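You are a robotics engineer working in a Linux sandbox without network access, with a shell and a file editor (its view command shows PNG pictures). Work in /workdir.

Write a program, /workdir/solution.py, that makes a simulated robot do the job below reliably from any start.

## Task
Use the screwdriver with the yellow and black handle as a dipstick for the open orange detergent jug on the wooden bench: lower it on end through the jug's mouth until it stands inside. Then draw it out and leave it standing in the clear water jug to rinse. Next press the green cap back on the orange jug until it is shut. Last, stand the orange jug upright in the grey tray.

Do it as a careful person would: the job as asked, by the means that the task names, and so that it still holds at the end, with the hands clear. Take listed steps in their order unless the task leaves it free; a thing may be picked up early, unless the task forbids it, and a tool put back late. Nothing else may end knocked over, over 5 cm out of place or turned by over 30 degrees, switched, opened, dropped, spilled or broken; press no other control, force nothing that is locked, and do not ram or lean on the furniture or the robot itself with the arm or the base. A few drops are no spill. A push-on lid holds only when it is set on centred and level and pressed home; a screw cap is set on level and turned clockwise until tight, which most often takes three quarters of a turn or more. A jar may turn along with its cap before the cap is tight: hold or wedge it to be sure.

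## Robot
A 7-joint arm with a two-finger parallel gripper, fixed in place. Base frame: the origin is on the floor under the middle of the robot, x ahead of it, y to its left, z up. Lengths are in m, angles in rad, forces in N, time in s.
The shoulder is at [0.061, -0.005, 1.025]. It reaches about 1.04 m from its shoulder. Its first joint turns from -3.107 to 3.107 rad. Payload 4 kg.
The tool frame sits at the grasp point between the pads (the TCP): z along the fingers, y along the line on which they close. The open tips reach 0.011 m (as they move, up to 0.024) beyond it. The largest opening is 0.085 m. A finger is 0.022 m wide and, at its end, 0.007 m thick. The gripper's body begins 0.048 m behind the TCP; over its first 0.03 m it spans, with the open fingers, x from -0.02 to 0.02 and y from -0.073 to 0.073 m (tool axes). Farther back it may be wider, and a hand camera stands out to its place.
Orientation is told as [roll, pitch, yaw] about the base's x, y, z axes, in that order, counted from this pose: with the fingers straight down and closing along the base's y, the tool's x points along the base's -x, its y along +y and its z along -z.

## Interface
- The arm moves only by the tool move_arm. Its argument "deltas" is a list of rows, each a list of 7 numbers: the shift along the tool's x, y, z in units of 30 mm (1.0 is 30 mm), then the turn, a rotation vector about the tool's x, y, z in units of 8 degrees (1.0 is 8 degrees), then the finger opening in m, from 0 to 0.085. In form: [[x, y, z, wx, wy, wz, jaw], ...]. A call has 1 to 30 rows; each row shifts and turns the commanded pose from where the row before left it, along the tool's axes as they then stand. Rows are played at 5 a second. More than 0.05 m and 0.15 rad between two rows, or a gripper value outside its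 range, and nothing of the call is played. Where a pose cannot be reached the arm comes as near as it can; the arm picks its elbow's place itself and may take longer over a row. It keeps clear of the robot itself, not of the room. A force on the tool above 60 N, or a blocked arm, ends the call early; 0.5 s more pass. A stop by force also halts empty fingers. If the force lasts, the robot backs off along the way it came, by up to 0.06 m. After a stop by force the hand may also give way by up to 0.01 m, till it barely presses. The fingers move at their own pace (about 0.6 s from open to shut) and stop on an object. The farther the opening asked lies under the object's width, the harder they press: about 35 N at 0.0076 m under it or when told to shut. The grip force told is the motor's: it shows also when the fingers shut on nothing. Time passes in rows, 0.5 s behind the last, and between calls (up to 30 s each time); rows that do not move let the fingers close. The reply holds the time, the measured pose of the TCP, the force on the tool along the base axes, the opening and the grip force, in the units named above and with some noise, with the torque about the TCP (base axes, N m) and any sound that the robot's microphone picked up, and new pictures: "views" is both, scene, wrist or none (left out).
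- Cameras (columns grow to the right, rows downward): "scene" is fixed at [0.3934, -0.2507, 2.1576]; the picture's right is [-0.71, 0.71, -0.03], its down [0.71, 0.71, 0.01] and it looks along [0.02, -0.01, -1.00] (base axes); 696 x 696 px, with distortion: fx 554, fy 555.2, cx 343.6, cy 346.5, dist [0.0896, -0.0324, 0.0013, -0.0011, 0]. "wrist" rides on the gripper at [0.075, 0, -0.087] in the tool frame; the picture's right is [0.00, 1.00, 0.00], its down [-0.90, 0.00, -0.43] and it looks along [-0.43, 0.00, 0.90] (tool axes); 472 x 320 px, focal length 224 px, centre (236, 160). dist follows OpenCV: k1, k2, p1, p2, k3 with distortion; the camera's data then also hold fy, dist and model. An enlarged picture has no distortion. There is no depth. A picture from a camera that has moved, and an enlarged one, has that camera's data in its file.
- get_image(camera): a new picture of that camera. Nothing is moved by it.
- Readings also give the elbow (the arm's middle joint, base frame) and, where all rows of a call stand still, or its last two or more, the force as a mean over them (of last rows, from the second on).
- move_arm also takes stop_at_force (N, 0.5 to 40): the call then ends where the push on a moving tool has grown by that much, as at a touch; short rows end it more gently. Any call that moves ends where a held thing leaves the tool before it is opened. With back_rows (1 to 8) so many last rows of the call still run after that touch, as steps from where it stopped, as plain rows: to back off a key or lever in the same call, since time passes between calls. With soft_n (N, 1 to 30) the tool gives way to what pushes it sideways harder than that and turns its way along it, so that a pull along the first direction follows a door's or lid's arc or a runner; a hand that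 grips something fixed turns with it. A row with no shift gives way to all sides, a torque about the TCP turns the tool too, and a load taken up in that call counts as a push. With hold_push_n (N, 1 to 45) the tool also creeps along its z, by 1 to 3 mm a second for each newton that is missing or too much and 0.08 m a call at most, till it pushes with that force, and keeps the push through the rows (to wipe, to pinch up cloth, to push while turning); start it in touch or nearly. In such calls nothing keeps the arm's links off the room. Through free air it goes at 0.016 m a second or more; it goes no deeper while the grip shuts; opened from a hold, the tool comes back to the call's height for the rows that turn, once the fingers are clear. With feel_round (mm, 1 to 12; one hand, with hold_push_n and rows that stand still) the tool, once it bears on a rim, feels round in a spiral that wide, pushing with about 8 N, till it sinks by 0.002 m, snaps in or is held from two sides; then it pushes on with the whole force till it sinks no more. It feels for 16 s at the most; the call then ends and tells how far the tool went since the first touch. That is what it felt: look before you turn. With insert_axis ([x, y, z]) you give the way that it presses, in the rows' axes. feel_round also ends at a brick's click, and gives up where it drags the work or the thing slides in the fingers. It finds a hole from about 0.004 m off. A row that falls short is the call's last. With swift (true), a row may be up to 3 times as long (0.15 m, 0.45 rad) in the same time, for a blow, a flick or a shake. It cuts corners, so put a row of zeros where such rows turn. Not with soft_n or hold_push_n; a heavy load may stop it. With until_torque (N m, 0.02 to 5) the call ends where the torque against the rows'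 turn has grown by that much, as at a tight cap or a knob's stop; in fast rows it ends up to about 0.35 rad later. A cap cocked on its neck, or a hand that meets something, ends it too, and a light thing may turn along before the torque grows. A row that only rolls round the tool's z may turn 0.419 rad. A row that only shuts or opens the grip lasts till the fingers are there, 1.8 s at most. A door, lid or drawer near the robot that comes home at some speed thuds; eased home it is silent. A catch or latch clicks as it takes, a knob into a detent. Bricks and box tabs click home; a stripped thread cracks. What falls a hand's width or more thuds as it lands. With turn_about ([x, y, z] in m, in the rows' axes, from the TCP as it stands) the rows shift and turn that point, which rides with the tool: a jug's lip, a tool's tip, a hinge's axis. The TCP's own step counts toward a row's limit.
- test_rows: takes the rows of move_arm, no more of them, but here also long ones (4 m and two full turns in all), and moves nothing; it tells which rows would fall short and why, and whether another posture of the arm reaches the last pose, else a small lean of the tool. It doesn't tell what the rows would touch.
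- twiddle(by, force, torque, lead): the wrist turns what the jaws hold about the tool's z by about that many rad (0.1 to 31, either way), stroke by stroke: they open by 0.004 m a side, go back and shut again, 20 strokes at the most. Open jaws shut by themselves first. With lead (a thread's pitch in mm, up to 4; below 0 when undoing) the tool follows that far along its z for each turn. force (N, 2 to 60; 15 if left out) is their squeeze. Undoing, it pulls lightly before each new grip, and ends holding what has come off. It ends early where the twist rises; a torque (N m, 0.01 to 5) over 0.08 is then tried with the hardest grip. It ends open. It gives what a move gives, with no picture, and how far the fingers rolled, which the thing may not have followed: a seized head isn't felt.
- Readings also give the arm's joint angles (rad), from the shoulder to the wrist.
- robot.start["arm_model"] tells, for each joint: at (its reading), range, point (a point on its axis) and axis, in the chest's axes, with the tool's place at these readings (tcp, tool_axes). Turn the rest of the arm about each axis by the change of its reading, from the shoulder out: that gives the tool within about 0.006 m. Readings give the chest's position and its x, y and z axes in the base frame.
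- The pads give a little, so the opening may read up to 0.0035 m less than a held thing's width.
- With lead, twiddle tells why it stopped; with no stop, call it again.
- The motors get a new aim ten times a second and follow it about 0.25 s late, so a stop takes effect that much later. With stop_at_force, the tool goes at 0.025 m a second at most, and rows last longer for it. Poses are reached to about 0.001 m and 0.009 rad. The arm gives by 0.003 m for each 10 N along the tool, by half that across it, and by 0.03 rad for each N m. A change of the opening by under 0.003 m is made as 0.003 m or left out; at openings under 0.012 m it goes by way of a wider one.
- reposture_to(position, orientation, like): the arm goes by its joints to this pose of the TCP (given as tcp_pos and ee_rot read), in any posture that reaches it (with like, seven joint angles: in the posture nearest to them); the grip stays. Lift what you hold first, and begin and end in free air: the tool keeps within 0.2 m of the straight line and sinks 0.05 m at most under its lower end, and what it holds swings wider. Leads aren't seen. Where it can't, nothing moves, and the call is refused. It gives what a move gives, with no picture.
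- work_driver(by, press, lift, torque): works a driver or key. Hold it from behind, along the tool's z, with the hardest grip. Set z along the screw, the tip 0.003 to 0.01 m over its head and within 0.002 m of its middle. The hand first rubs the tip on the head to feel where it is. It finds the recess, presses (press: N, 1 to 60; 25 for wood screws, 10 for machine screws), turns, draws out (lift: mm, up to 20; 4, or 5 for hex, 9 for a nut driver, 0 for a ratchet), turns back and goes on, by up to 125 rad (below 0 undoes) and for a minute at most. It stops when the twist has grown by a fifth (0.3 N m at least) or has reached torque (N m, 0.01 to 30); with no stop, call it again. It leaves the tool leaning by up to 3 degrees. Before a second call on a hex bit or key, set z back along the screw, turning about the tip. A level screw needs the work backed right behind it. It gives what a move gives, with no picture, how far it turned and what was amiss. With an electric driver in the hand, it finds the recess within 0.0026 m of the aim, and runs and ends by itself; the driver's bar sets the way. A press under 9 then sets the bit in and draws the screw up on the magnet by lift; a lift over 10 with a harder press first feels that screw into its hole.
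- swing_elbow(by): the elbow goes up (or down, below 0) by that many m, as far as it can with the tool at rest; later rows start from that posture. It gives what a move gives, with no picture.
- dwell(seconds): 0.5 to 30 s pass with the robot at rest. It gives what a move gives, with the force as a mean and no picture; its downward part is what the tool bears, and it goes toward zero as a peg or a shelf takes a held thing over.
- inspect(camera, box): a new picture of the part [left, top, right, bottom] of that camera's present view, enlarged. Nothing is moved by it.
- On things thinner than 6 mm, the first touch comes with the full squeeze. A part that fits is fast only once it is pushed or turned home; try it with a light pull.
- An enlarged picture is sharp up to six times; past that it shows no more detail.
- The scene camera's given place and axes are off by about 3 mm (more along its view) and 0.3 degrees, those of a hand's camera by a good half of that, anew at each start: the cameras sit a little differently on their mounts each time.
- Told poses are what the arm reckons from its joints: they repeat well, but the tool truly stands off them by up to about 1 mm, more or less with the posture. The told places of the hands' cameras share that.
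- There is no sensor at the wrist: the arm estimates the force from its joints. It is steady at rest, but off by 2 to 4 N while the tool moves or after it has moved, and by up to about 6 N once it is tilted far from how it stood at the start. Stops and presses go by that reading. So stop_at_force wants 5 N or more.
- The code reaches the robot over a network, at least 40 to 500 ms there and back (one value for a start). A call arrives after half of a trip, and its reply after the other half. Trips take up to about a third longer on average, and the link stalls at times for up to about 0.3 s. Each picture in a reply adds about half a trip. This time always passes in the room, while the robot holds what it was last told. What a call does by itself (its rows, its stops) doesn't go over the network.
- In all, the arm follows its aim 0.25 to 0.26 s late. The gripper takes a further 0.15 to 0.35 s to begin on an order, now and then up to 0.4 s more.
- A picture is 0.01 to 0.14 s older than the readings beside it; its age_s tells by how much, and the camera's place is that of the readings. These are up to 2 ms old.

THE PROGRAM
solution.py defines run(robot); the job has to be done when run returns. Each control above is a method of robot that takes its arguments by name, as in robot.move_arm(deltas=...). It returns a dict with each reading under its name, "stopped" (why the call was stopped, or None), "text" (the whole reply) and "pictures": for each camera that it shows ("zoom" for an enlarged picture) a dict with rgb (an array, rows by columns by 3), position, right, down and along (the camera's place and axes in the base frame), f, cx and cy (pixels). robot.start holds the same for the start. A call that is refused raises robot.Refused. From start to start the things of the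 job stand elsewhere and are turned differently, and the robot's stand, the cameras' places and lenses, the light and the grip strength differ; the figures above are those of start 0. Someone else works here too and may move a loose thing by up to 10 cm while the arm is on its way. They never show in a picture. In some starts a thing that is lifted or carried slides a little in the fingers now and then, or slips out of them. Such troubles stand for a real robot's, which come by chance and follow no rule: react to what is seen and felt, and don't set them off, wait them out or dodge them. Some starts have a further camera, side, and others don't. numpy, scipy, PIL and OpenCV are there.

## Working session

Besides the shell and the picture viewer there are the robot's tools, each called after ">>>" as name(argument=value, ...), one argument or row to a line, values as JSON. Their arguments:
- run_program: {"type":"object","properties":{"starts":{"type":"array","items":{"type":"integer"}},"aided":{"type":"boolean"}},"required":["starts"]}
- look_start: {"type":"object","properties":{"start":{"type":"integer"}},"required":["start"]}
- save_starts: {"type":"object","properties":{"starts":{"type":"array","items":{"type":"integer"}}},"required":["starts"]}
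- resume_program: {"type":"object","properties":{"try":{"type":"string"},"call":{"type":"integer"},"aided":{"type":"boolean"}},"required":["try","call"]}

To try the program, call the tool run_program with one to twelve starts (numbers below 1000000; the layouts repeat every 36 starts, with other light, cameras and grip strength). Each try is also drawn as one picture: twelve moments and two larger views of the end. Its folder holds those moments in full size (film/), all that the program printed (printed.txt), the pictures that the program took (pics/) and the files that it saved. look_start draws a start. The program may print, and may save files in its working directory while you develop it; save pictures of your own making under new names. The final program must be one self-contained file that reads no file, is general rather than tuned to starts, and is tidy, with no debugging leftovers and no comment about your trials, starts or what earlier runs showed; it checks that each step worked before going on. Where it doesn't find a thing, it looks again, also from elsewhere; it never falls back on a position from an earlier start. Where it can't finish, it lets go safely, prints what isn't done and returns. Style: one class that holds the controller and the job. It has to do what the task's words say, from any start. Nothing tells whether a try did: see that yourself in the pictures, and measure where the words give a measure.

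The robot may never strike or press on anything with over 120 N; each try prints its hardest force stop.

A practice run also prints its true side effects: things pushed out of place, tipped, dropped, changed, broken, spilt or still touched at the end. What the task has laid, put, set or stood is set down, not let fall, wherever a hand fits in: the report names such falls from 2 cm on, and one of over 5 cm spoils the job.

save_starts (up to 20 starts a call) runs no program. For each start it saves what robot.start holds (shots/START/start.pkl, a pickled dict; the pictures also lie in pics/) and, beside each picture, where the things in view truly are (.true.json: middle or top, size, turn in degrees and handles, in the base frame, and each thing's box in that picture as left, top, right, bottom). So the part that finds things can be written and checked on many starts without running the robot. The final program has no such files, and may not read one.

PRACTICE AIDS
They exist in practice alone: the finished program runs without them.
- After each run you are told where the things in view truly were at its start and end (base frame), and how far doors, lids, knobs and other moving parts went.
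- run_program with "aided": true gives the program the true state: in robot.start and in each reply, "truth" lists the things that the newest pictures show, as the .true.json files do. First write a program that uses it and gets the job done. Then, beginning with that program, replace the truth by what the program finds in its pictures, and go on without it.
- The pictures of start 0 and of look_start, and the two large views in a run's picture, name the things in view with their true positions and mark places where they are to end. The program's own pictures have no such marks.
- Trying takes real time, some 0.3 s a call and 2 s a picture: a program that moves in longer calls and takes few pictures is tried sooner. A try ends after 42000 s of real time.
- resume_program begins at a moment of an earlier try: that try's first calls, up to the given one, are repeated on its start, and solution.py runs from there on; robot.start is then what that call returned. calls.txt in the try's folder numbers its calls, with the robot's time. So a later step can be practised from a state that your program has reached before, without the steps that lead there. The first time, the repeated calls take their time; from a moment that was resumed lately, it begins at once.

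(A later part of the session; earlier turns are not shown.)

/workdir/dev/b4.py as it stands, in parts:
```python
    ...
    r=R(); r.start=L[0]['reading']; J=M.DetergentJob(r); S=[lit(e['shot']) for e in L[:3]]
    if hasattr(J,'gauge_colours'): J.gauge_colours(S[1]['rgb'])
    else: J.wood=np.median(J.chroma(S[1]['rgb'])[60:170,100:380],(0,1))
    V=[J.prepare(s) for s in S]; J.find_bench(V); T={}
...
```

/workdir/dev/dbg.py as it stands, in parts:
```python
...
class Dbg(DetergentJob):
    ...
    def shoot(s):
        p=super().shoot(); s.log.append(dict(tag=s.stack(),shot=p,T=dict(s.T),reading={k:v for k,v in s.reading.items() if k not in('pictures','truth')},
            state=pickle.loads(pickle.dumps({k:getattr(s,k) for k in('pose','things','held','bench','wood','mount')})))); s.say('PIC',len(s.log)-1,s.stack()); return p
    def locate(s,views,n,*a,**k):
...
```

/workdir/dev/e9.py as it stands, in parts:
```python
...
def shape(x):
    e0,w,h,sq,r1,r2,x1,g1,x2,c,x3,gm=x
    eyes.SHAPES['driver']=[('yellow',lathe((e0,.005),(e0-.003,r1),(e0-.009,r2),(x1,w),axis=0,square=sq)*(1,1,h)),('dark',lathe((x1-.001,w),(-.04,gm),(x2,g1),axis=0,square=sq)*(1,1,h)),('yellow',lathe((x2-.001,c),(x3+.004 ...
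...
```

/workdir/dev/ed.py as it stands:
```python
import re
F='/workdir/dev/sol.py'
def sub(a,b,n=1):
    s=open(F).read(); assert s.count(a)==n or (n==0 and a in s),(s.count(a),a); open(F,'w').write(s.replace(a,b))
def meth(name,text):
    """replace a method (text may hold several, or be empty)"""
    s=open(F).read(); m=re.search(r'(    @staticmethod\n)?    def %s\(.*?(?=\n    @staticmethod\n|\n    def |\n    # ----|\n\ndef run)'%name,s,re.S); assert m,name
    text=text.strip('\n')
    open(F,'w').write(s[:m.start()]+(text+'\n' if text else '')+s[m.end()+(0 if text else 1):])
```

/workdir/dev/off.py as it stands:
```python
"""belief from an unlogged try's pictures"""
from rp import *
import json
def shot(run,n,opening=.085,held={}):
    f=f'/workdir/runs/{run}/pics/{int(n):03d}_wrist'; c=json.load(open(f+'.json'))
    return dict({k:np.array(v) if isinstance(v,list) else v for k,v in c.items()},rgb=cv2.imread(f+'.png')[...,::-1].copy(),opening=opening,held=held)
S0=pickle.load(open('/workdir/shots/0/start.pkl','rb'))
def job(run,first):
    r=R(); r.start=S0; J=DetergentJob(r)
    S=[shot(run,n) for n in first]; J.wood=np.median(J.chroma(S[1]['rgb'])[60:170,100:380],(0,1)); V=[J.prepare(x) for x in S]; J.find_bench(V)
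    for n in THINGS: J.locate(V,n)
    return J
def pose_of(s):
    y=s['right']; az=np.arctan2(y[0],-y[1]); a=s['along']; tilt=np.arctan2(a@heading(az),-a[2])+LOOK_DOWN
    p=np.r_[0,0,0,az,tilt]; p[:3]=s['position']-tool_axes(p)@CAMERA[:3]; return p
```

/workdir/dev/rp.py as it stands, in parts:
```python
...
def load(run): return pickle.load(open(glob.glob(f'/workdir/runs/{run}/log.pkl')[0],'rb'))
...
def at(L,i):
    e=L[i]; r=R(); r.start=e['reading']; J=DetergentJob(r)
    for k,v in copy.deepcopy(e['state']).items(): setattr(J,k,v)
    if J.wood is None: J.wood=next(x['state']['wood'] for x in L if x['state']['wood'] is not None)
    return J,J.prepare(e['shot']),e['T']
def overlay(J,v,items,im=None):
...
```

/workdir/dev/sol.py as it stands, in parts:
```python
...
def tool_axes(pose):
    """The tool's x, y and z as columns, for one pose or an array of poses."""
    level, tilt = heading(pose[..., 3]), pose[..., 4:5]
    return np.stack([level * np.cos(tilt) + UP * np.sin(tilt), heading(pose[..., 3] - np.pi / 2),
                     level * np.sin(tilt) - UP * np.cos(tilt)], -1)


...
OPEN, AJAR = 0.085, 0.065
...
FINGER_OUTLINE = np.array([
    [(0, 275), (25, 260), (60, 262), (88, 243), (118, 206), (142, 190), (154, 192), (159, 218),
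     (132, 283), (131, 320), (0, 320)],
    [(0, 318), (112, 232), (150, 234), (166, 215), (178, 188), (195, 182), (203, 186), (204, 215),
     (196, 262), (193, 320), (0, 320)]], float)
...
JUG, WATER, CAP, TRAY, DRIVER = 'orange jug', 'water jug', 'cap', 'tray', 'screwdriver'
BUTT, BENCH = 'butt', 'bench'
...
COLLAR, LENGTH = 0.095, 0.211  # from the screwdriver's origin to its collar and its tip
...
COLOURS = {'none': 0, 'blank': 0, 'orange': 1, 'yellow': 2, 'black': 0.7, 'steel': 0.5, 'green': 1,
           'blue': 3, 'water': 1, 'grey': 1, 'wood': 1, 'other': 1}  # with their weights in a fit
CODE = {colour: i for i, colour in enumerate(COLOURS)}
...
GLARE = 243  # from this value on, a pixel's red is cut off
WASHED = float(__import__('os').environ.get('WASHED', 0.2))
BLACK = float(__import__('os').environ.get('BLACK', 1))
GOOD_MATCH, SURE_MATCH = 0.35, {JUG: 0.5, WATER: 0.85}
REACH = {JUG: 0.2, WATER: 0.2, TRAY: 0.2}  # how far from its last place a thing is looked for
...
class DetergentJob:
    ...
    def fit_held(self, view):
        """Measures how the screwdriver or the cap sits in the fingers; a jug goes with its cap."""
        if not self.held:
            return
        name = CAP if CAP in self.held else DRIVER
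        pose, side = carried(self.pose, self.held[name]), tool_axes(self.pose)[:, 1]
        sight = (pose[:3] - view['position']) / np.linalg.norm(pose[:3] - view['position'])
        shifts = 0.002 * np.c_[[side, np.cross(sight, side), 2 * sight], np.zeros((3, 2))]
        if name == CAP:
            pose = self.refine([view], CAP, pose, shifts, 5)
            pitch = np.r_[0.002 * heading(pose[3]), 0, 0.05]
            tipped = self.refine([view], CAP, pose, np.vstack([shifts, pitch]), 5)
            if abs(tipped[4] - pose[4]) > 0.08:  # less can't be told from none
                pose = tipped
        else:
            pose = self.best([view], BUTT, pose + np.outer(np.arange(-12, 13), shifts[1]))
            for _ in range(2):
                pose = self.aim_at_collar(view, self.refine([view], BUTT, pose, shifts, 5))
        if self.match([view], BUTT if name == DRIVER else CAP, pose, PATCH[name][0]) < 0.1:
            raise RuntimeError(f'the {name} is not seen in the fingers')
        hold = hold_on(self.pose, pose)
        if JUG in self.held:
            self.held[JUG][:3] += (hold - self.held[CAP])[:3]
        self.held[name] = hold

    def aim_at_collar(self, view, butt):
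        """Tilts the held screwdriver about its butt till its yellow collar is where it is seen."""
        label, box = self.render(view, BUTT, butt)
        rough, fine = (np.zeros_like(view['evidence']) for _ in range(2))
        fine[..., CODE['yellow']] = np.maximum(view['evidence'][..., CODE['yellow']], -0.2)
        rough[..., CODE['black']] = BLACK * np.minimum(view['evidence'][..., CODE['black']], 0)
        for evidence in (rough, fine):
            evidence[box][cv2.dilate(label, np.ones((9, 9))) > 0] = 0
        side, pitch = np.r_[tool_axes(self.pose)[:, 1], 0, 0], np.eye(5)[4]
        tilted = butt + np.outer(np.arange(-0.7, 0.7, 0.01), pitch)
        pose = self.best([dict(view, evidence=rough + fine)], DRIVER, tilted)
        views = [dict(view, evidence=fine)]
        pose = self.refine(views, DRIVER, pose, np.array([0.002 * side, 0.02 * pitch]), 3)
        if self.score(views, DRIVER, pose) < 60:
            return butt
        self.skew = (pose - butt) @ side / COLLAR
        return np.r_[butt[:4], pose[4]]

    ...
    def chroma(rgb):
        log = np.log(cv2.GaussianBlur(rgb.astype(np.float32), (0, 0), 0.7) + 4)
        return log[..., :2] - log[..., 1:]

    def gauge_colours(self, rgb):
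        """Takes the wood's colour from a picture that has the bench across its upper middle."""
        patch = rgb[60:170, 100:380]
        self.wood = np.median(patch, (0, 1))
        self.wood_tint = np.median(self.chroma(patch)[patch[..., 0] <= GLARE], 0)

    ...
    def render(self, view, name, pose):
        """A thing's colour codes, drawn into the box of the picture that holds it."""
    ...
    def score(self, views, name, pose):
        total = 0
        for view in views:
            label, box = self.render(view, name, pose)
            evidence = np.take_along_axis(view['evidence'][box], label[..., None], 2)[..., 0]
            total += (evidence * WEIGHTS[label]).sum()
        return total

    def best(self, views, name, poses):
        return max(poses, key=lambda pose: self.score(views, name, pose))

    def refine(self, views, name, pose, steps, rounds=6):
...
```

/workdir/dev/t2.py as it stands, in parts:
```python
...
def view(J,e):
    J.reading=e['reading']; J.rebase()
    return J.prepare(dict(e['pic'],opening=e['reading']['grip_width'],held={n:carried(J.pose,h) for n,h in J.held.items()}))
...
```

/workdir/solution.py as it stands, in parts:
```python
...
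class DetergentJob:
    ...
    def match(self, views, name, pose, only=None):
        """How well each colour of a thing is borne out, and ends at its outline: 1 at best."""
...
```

```bash
cd /workdir/dev; python - <<'E'
from ed import sub, meth
sub("BLACK * np.minimum(view['evidence'][..., CODE['black']], 0)","BLACK * view['evidence'][..., CODE['black']]")
E
(BLACK=0.5 WASHED=1 ONLY=driver timeout 570 python b4.py sol 233 > /tmp/a0.txt 2>&1 & BLACK=0.5 WASHED=1 ONLY=driver timeout 570 python b4.py sol 0 > /tmp/a1.txt 2>&1; wait); grep -h 'held screwdriver\|==' /tmp/a0.txt /tmp/a1.txt
(BLACK=1 WASHED=1 ONLY=driver timeout 570 python b4.py sol 233 > /tmp/a0.txt 2>&1 & BLACK=1 WASHED=1 ONLY=driver timeout 570 python b4.py sol 0 > /tmp/a1.txt 2>&1; wait); grep -h 'held screwdriver\|==' /tmp/a0.txt /tmp/a1.txt
```

```text
== sol 233.0
held screwdriver           n  63 fail  1 err 3.6 14.9 191.7 [('78', 12)] [('38', 11), ('75', 11), ('81', 9)]
== sol 0.0
held screwdriver           n  63 fail  0 err 3.7 10.9 21.2  [('81', 9), ('81', 10), ('81', 13)]
== sol 233.0
held screwdriver           n  63 fail  1 err 3.5 11.7 21.8 [('78', 12)] [('38', 11), ('81', 9), ('81', 10)]
== sol 0.0
held screwdriver           n  63 fail  0 err 3.8 10.9 21.2  [('81', 9), ('81', 10), ('81', 13)]
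```

```bash
cd /workdir/dev; python - <<'E'
from ed import sub, meth
meth('aim_at_collar','''    def aim_at_collar(self, view, butt):
        """Tilts the held screwdriver about its butt till its yellow collar is where it is seen."""
        label, box = self.render(view, BUTT, butt)
        evidence, codes = view['evidence'].copy(), np.arange(len(COLOURS))
        evidence[box][cv2.dilate(label, np.ones((9, 9))) > 0] = 0
        collar = np.maximum(evidence, -0.2) * (codes == CODE['yellow'])
        handle = collar + evidence * (codes == CODE['black'])
        side, pitch = np.r_[tool_axes(self.pose)[:, 1], 0, 0], np.eye(5)[4]
        tilted = butt + np.outer(np.arange(-0.7, 0.7, 0.01), pitch)
        pose = self.best([dict(view, evidence=handle)], DRIVER, tilted)
        views = [dict(view, evidence=collar)]
        pose = self.refine(views, DRIVER, pose, np.array([0.002 * side, 0.02 * pitch]), 3)
        if self.score(views, DRIVER, pose) < 60:
            return butt
        self.skew = (pose - butt) @ side / COLLAR
        return np.r_[butt[:4], pose[4]]
''')
sub("""WASHED = float(__import__('os').environ.get('WASHED', 0.2))
""","")
sub("""BLACK = float(__import__('os').environ.get('BLACK', 1))
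""","")
meth('prepare','''    def colour_evidence(self, rgb):
        """The evidence for each colour at each pixel, from -1 to 1."""
        a, b = np.moveaxis(self.chroma(rgb) - self.wood_tint, 2, 0)  # red to green, green to blue
        light = cv2.GaussianBlur(rgb.mean(2), (0, 0), 0.7) / self.wood.mean()
        pale, tint = -0.6 * a - 0.8 * b, 0.8 * a - 0.6 * b
        neutral = np.minimum((0.17 - np.abs(tint)) / 0.05, (0.62 - pale) / 0.08)
        label = np.minimum(np.minimum((pale - 0.2) / 0.1, neutral), 0)  # neither for nor against
        # Glare hides how red a pixel is; there yellow is told from orange by being brighter.
        glare = rgb[..., 0] > GLARE
        red = np.where(glare, np.maximum(a, 0), a)
        bright = (rgb / self.wood * (0, 1, 1.6)).max(2)
        washed = np.minimum((rgb[..., 1] - 250.0) / 4, (240.0 - rgb[..., 2]) / 20)
        yellow = np.min([(b - red - 0.17) / 0.1, (0.17 * b - a - 0.045 - 0.06 * glare) / 0.05,
                         (b + 0.1) / 0.1, (red + 0.3) / 0.08,
                         np.where(glare, np.maximum(bright - 1.45, 0) / 0.2, 1)], 0)
        orange = np.minimum((0.3 * red + b - 0.16) / 0.1, (red + 0.15) / 0.05)
        wood = np.maximum(0.085 - np.hypot(red, b), 0) / 0.03
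        tests = dict(
            none=[0 * a], blank=[0 * a], orange=[np.maximum(orange, label)],
            yellow=[np.maximum(yellow, washed)], steel=[(pale - 0.15) / 0.1, neutral],
            black=[(pale - 0.15) / 0.1, neutral, (1.02 - light) / 0.17],
            green=[(-tint - 0.13) / 0.08, (pale - 0.2) / 0.15],
            blue=[(pale - 0.55) / 0.15, (tint + 0.2) / 0.08], water=[(pale - 0.12) / 0.08, neutral],
            grey=[(pale - 0.2) / 0.12, neutral], wood=[wood], other=[-wood])
        evidence = np.dstack([np.min(tests[colour], 0) for colour in COLOURS])
        return np.clip(evidence, -1, 1).astype(np.float32)

    def prepare(self, shot):
        """Adds to a picture the evidence for each colour, and where the hand leaves it free."""
        seen = np.ones(shot['rgb'].shape[:2], np.uint8)
        seen[305:, 172:300] = 0
        wide, narrow = FINGER_OUTLINE
        finger = wide + (narrow - wide) * (OPEN - shot['opening']) / 0.052
        for outline in (finger, finger * (-1, 1) + (472, 0)):
            cv2.fillPoly(seen, [outline.astype(np.int32)], 0)
        seen = cv2.erode(seen, np.ones((5, 5)))
        return dict(shot, seen=seen, evidence=self.colour_evidence(shot['rgb']) * seen[..., None])
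''')
E
awk 'length>100' sol.py; grep -n "environ" sol.py
cat > /tmp/reg.sh <<'E'
cd /workdir/dev
(for o in 1 2; do timeout 900 python b4.py sol 0 3 $o > /tmp/n$o.txt 2>&1; done; timeout 900 python b4.py sol 75 3 1 > /tmp/d1.txt 2>&1;  timeout 900 python b4.py sol 200 3 2 > /tmp/m2.txt 2>&1) &
(for o in 1 2; do timeout 900 python b4.py sol_v13 0 3 $o > /tmp/o$o.txt 2>&1; done; timeout 900 python b4.py sol_v13 75 3 1 > /tmp/d0.txt 2>&1; timeout 900 python b4.py sol 233 3 1 > /tmp/b1.txt 2>&1)
wait
for o in 1 2; do diff /tmp/o$o.txt /tmp/n$o.txt; done; echo; diff /tmp/d0.txt /tmp/d1.txt; echo; cat /tmp/m2.txt /tmp/b1.txt | grep '==\|\[('
E
bash /tmp/reg.sh
```

```text
1c1
< == sol_v13 0.0
---
> == sol 0.0
7c7
< held screwdriver           n  71 fail  0 err 3.5 9.2 15.1  [('85', 14), ('85', 19)]
---
> held screwdriver           n  71 fail  0 err 3.8 9.5 15.1  [('85', 14), ('85', 19)]
12,13c12,13
< see screwdriver standing   n  34 fail  0 err 2.3 3.8 6.7  
< see tray                   n  24 fail  0 err 2.2 4.5 6.1  
---
> see screwdriver standing   n  34 fail  0 err 2.3 4.0 6.7  
> see tray                   n  24 fail  0 err 2.2 4.6 6.1  
17,19c17,19
< survey screwdriver         n  12 fail  0 err 2.6 3.8 5.2  
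< survey tray                n  12 fail  0 err 3.2 6.0 6.8  
< survey water jug           n  12 fail  0 err 2.3 4.3 6.0  
---
> survey screwdriver         n  12 fail  0 err 2.9 3.9 5.2  
> survey tray                n  12 fail  0 err 3.3 6.0 6.8  
> survey water jug           n  12 fail  0 err 2.2 4.3 6.0  
1c1
< == sol_v13 0.0
---
> == sol 0.0
7,8c7,8
< held screwdriver           n  74 fail  0 err 5.1 17.1 22.6  [('40', 17), ('40', 24), ('40', 25)]
< see cap                    n  28 fail  0 err 1.8 2.9 3.6  
---
> held screwdriver           n  74 fail  0 err 4.8 18.3 22.4  [('40', 16), ('40', 17), ('40', 24)]
> see cap                    n  28 fail  0 err 1.8 2.8 3.6  
10,12c10,12
< see orange jug             n  35 fail  0 err 2.6 5.0 6.8  
< see screwdriver            n  45 fail  0 err 2.1 3.8 90.3  [('56', 4)]
< see screwdriver standing   n  36 fail  0 err 2.7 5.3 7.6  
---
> see orange jug             n  35 fail  0 err 2.7 5.0 6.8  
> see screwdriver            n  45 fail  0 err 2.1 3.9 90.4  [('56', 4)]
> see screwdriver standing   n  36 fail  0 err 2.9 5.4 9.0  
16,18c16,18
< survey orange jug          n  11 fail  0 err 2.4 4.4 4.6  
< survey screwdriver         n  11 fail  0 err 2.2 4.9 5.4  
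< survey tray                n  11 fail  0 err 2.2 5.2 5.4  
---
> survey orange jug          n  11 fail  0 err 2.2 4.4 4.6  
> survey screwdriver         n  11 fail  0 err 2.2 4.6 4.9  
> survey tray                n  11 fail  0 err 2.2 5.3 5.4  

1c1
< == sol_v13 75.0
---
> == sol 75.0
7c7
< held screwdriver           n  71 fail  0 err 3.7 8.5 15.8  [('85', 14), ('85', 19)]
---
> held screwdriver           n  71 fail  0 err 3.7 10.0 15.8  [('85', 14), ('85', 19)]
18c18
< survey tray                n  12 fail  0 err 3.2 6.1 6.4  
---
> survey tray                n  12 fail  0 err 3.2 6.3 6.4  

== sol 200.0
held screwdriver           n  74 fail  0 err 5.2 17.4 22.1  [('40', 17), ('40', 24), ('40', 25)]
see screwdriver            n  45 fail  0 err 2.4 4.9 154.2  [('34', 3), ('56', 4), ('83', 4)]
survey screwdriver         n  11 fail  1 err 2.5 4.9 4.9 [('45', 0)] 
== sol 233.0
below orange jug           n  11 fail  1 [('52', 11)] 
held screwdriver           n  71 fail  0 err 4.1 10.5 149.0  [('39', 10), ('39', 11), ('85', 14)]
see screwdriver            n  56 fail  0 err 2.1 3.7 88.2  [('47', 4), ('55', 4)]
see screwdriver standing   n  34 fail  2 err 2.0 4.2 20.7 [('39', 8), ('39', 9)] [('82', 15)]
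```

```bash
cd /workdir/dev; python - <<'E'
from ed import sub, meth
sub("""                yield 2 * self.match(views, BUTT, pose) - 0.4, pose  # on the scale of whole fits
""","""                merit = 2 * self.match(views, BUTT, pose) - 0.4  # on the scale of whole fits
                yield merit + min(self.match(views, DRIVER, pose, 'black'), 0), pose
""")
E
sed -i "s/for k in('pose','things','held','bench','wood','mount')/for k in('pose','things','held','bench','wood','wood_tint','mount')/" dbg.py
python - <<'E'
s=open('/workdir/dev/rp.py').read()
s=s.replace("    if J.wood is None: J.wood=next(x['state']['wood'] for x in L if x['state']['wood'] is not None)\n","    if J.wood is None or len(J.wood)==2: J.gauge_colours(L[min(1,len(L)-1)]['shot']['rgb'])\n")
open('/workdir/dev/rp.py','w').write(s)
s=open('/workdir/dev/off.py').read()
s=s.replace("J.wood=np.median(J.chroma(S[1]['rgb'])[60:170,100:380],(0,1))","J.gauge_colours(S[1]['rgb'])")
open('/workdir/dev/off.py','w').write(s)
E
(for o in 0 1; do ONLY=driver timeout 280 python b4.py sol 0 3 $o; done > /tmp/a0.txt 2>&1 & (ONLY=driver timeout 280 python b4.py sol 0 3 2; ONLY=driver timeout 280 python b4.py sol 200 3 2) > /tmp/a1.txt 2>&1; wait); grep -h 'screwdriver\|==' /tmp/a0.txt /tmp/a1.txt | grep -v held
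printf "import sys; sys.path.insert(0,'/workdir/dev')\nfrom dbg import run\n" > ../solution.py
```

```text
== sol 0.0
see screwdriver            n  56 fail  0 err 2.0 2.9 85.8  [('54', 4)]
see screwdriver standing   n  30 fail  0 err 2.3 3.9 5.6  
survey screwdriver         n  12 fail  0 err 2.5 4.3 4.4  
== sol 0.0
see screwdriver            n  56 fail  0 err 2.1 3.7 88.4  [('55', 4)]
see screwdriver standing   n  34 fail  0 err 2.3 4.0 6.7  
survey screwdriver         n  12 fail  0 err 2.9 3.9 5.2  
== sol 0.0
see screwdriver            n  45 fail  0 err 2.1 3.9 90.4  [('56', 4)]
see screwdriver standing   n  36 fail  0 err 2.9 5.4 9.0  
survey screwdriver         n  11 fail  0 err 2.2 4.6 4.9  
== sol 200.0
see screwdriver            n  45 fail  1 err 2.3 4.1 90.4 [('83', 4)] [('56', 4)]
see screwdriver standing   n  36 fail  0 err 3.1 5.1 9.1  
survey screwdriver         n  11 fail  1 err 2.5 4.9 4.9 [('45', 0)] 
```

>>> run_program(
  starts=[154],
  aided=true,
)

```text
start 154: the program ran to its end; ended at 288 s after 128 calls; force stops 0; side effects: none; picture: runs/057_start154/film.png
truly, at the start (base frame, m): flat screwdriver middle [0.185, -0.578, 0.895], turned -135.0 degrees; detergent jug middle [0.375, -0.466, 0.962], turned -28.0 degrees; water jug middle [0.064, -0.74, 0.955], turned 135.0 degrees; odds and ends tray middle [0.712, -0.292, 0.895], turned 76.0 degrees; detergent jug cap middle [0.44, -0.338, 0.899], turned 135.0 degrees
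truly, at the end (base frame, m): flat screwdriver middle [0.076, -0.781, 0.99], turned 76.0 degrees; detergent jug middle [0.718, -0.297, 0.966], turned -88.0 degrees; water jug middle [0.064, -0.74, 0.955], turned 135.0 degrees; odds and ends tray middle [0.712, -0.292, 0.895], turned 76.0 degrees
truly, parts that move: machine bolts drawer slides from 0 (shut) to 105 (open) mm: 0 at the start, 0 to 0 on the way, 0 at the end; wall plugs drawer slides from 0 (shut) to 105 (open) mm: -0 at the start, -0 to -0 on the way, -0 at the end; hose washers drawer slides from 0 (shut) to 105 (open) mm: 0 at the start, 0 to 0 on the way, 0 at the end; sandpaper drawer slides from 0 (shut) to 320 (open) mm: 0 at the start, 0 to 0 on the way, 0 at the end; end caps drawer slides from 0 (shut) to 105 (open) mm: 0 at the start, 0 to 0 on the way, 0 at the end; brass screws drawer slides from 0 (shut) to 105 (open) mm: 0 at the start, 0 to 0 on the way, 0 at the end; eye screws drawer slides from 0 (shut) to 105 (open) mm: 0 at the start, 0 to 0 on the way, 0 at the end; shelf pins drawer slides from 0 (shut) to 105 (open) mm: 0 at the start, 0 to 0 on the way, 0 at the end
```

```bash
cd /workdir/dev; grep -a 'loc\|held\|HEARD\|below' ../runs/057_start154/log.txt | sed 's/\[[^]]*\] moved//' | cut -c1-110 | head -60; cat chk.py | head -20; timeout 100 python chk.py 056
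```

```text
14   loc orange jug True  None err [1 1 1] 1
14   loc tray True  None err [ 5 -1  0] 0
14   loc water jug True  None err [1 3 0] 3
14   loc cap True  None
14   loc screwdriver True  None err [1 3 0] 0
22   loc screwdriver True  [ 1 -2  0] err [3 1 0] 0
30   loc screwdriver True  [-2 -1  0] err [1 0 0] 0
55   loc screwdriver True  [ 3 -2  0] err [4 0 0] -1
61   loc screwdriver True  [-1  0  0] err [3 0 0] -1
69   held screwdriver [16  0  9] 24.4 -0.4 err [-6 -2 -3] tip [-6 -1 -2]
81   held screwdriver [22 -2  1] 25.6 51.0 err [1 0 3] tip [ 2 -3  1]
81   loc orange jug True  [0 0 0] err [1 1 1] -3
86   held screwdriver [22 -2 -1] 26.4 91.0 err [1 4 3] tip [ 2 -3  3]
86   below orange jug 0.74
105   loc screwdriver True  [ 4 -9 -6] err [ 2 -1 -1] -3
108   loc screwdriver True  [-1  1  0] err [ 1 -1 -1] -2
127   held screwdriver [25 -3 -4] 26.2 91.0 err [2 4 3] tip [ 3 -3  2]
133   held screwdriver [24 -2 -2] 25.4 51.4 err [2 0 2] tip [ 1 -2  0]
133   loc water jug True  [ 0 -4  0] err [ 1 -1  0] 1
139   held screwdriver [25 -2 -5] 25.4 89.5 err [2 3 5] tip [4 2 5]
139   below water jug 0.99
158   loc screwdriver True  [ -2  -9 -11] err [ 1 -2 -5] 3
168   loc cap True  [-2  0  0] err [2 1 0] -135
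172   loc cap True  [ 0 -1  0] err [2 0 0] -135
178   held cap [-8 -2 21] -25.8 0.2 err [ 3 -1  2] true tilt 0
189   held cap [-11  -1  20] -25.8 -0.4 err [ 0 -1  1] true tilt 1
189   loc orange jug True  [ 0 -3  0] err [ 1 -1  1] -1
192   held cap [-11  -1  20] -25.8 0.4 err [ 0 -1  2] true tilt 0
208   loc cap True  [0 1 2] err [-1 -1  4] -41
210   loc cap True  [0 0 1] err [ 0 -1  5] -41
220 HEARD ['heard: snap'] shut_jug/press_cap
224   loc cap True  [ 0  0 -2] err [-1 -1  4] -41
229   loc tray True  [-3  2  0] err [2 1 0] 0
234   loc orange jug True  [0 0 0] err [2 1 1] -15
238   loc cap True  [ 3  3 -3] err [2 2 2] -41
252   loc tray True  [ 1 -2  0] err [ 3 -1  0] 0
288   loc orange jug True  [ 8 -2 -1] err [11 -3 -3] -3
288   loc tray True  [1 0 0] err [ 4 -1  0] 1
288   loc water jug True  [-1  4  0] err [1 3 0] 1
288   loc cap True  [-2  1  4]
288   loc screwdriver True  [-1 -4 -1] err [-1 -3 -6] 3
"""chk.py RUN : per start, the picture after the dip and the last looks at tray and water jug"""
import sys,glob,json,cv2,numpy as np
rows=[]
for d in sorted(glob.glob(f'/workdir/runs/{sys.argv[1]}_start*'),key=lambda d:int(d.split('start')[1])):
    fs=sorted(glob.glob(d+'/pics/*_wrist.json')); cams=[json.load(open(f)) for f in fs]
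    def im(i): return cv2.imread(fs[i][:-4]+'png')
    dip=next(i for i,c in enumerate(cams) if 1.19<c['position'][2]<1.27 and -.93<c['along'][2]<-.72)
    def crop(a,test):
        h=cv2.cvtColor(a,cv2.COLOR_BGR2HSV).astype(int); m=cv2.GaussianBlur(test(h).astype(np.float32)[:215],(0,0),7); m[:,:70]=0; m[:,420:]=0
        y,x=np.unravel_index(m.argmax(),m.shape); x=np.clip(x,85,387); y=np.clip(y+15,85,235); return a[y-85:y+85,x-85:x+85]
    t=np.hstack([im(dip)[95:265,151:321],crop(im(-3),lambda h:(h[...,0]>60)&(h[...,0]<98)&(h[...,1]>50)),im(-1)[40:210,220:390]]).copy()
    cv2.putText(t,d.split('start')[1],(4,16),0,.6,(0,0,0),4); cv2.putText(t,d.split('start')[1],(4,16),0,.6,(255,255,255),1); rows.append(np.pad(t,((2,2),(4,4),(0,0))))
cv2.imwrite('/workdir/viz/s.jpg',np.vstack([np.hstack(rows[i:i+3]) for i in range(0,len(rows),3)]))Traceback (most recent call last):
  File "/workdir/dev/chk.py", line 7, in <module>
    dip=next(i for i,c in enumerate(cams) if 1.19<c['position'][2]<1.27 and -.93<c['along'][2]<-.72)
StopIteration
```

View /workdir/viz/s.jpg

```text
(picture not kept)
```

```bash
cd /workdir/dev; cp sol.py sol_v14.py; cp sol.py ../solution.py; sed -i 's/dip=next(i for i,c in enumerate(cams) if 1.19<c\[.position.\]\[2\]<1.27 and -.93<c\[.along.\]\[2\]<-.72)/dip=next((i for i,c in enumerate(cams) if 1.19<c["position"][2]<1.27 and -.93<c["along"][2]<-.72),0)/' chk.py; timeout 100 python chk.py 056; cat > b7.py <<'E'
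import pickle,cv2,numpy as np
np.set_printoptions(precision=2,suppress=True)
rows=pickle.load(open('/tmp/starts.pkl','rb')); X=[]
for st,(run,ns,w,c) in rows.items():
    a=cv2.imread(f'/workdir/runs/{run}/pics/000_wrist.png')[...,::-1].astype(float); b=cv2.imread(f'/workdir/runs/{run}/pics/{ns[1]:03d}_wrist.png').mean(2)
    f=a[270:310,20:100].mean((0,1))
    X.append((st,w.mean(),a.mean(),f.mean(),np.log(w[0]/w[1]),np.log(w[1]/w[2]),np.percentile(np.abs(cv2.Laplacian(b,-1)),99)/b.mean()))
X=np.array(X); print(np.corrcoef(X[:,1:4].T)); print(np.percentile(X,(0,5,50,95,100),axis=0)[:,1:]); print(X[X[:,0]==154]); print(X[np.argsort(-X[:,2])[:5]])
E
python b7.py
```

```text
[[1.   0.76 0.59]
 [0.76 1.   0.77]
 [0.59 0.77 1.  ]]
[[ 83.    82.75  19.88   0.12   0.24   0.27]
 [ 97.33  92.48  26.71   0.16   0.25   0.34]
 [115.   112.6   37.48   0.22   0.33   0.75]
 [133.33 129.32  46.82   0.29   0.41   1.84]
 [185.   166.84  64.71   0.35   0.46   2.09]]
[[154.   185.   166.84  64.71   0.23   0.3    0.88]]
[[154.   185.   166.84  64.71   0.23   0.3    0.88]
 [120.   134.   137.25  52.94   0.21   0.32   0.68]
 [ 80.   134.67 135.33  46.82   0.26   0.4    1.49]
 [127.   136.33 132.15  47.81   0.18   0.29   1.19]
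 [ 39.   120.   131.94  52.5    0.18   0.28   1.29]]
```

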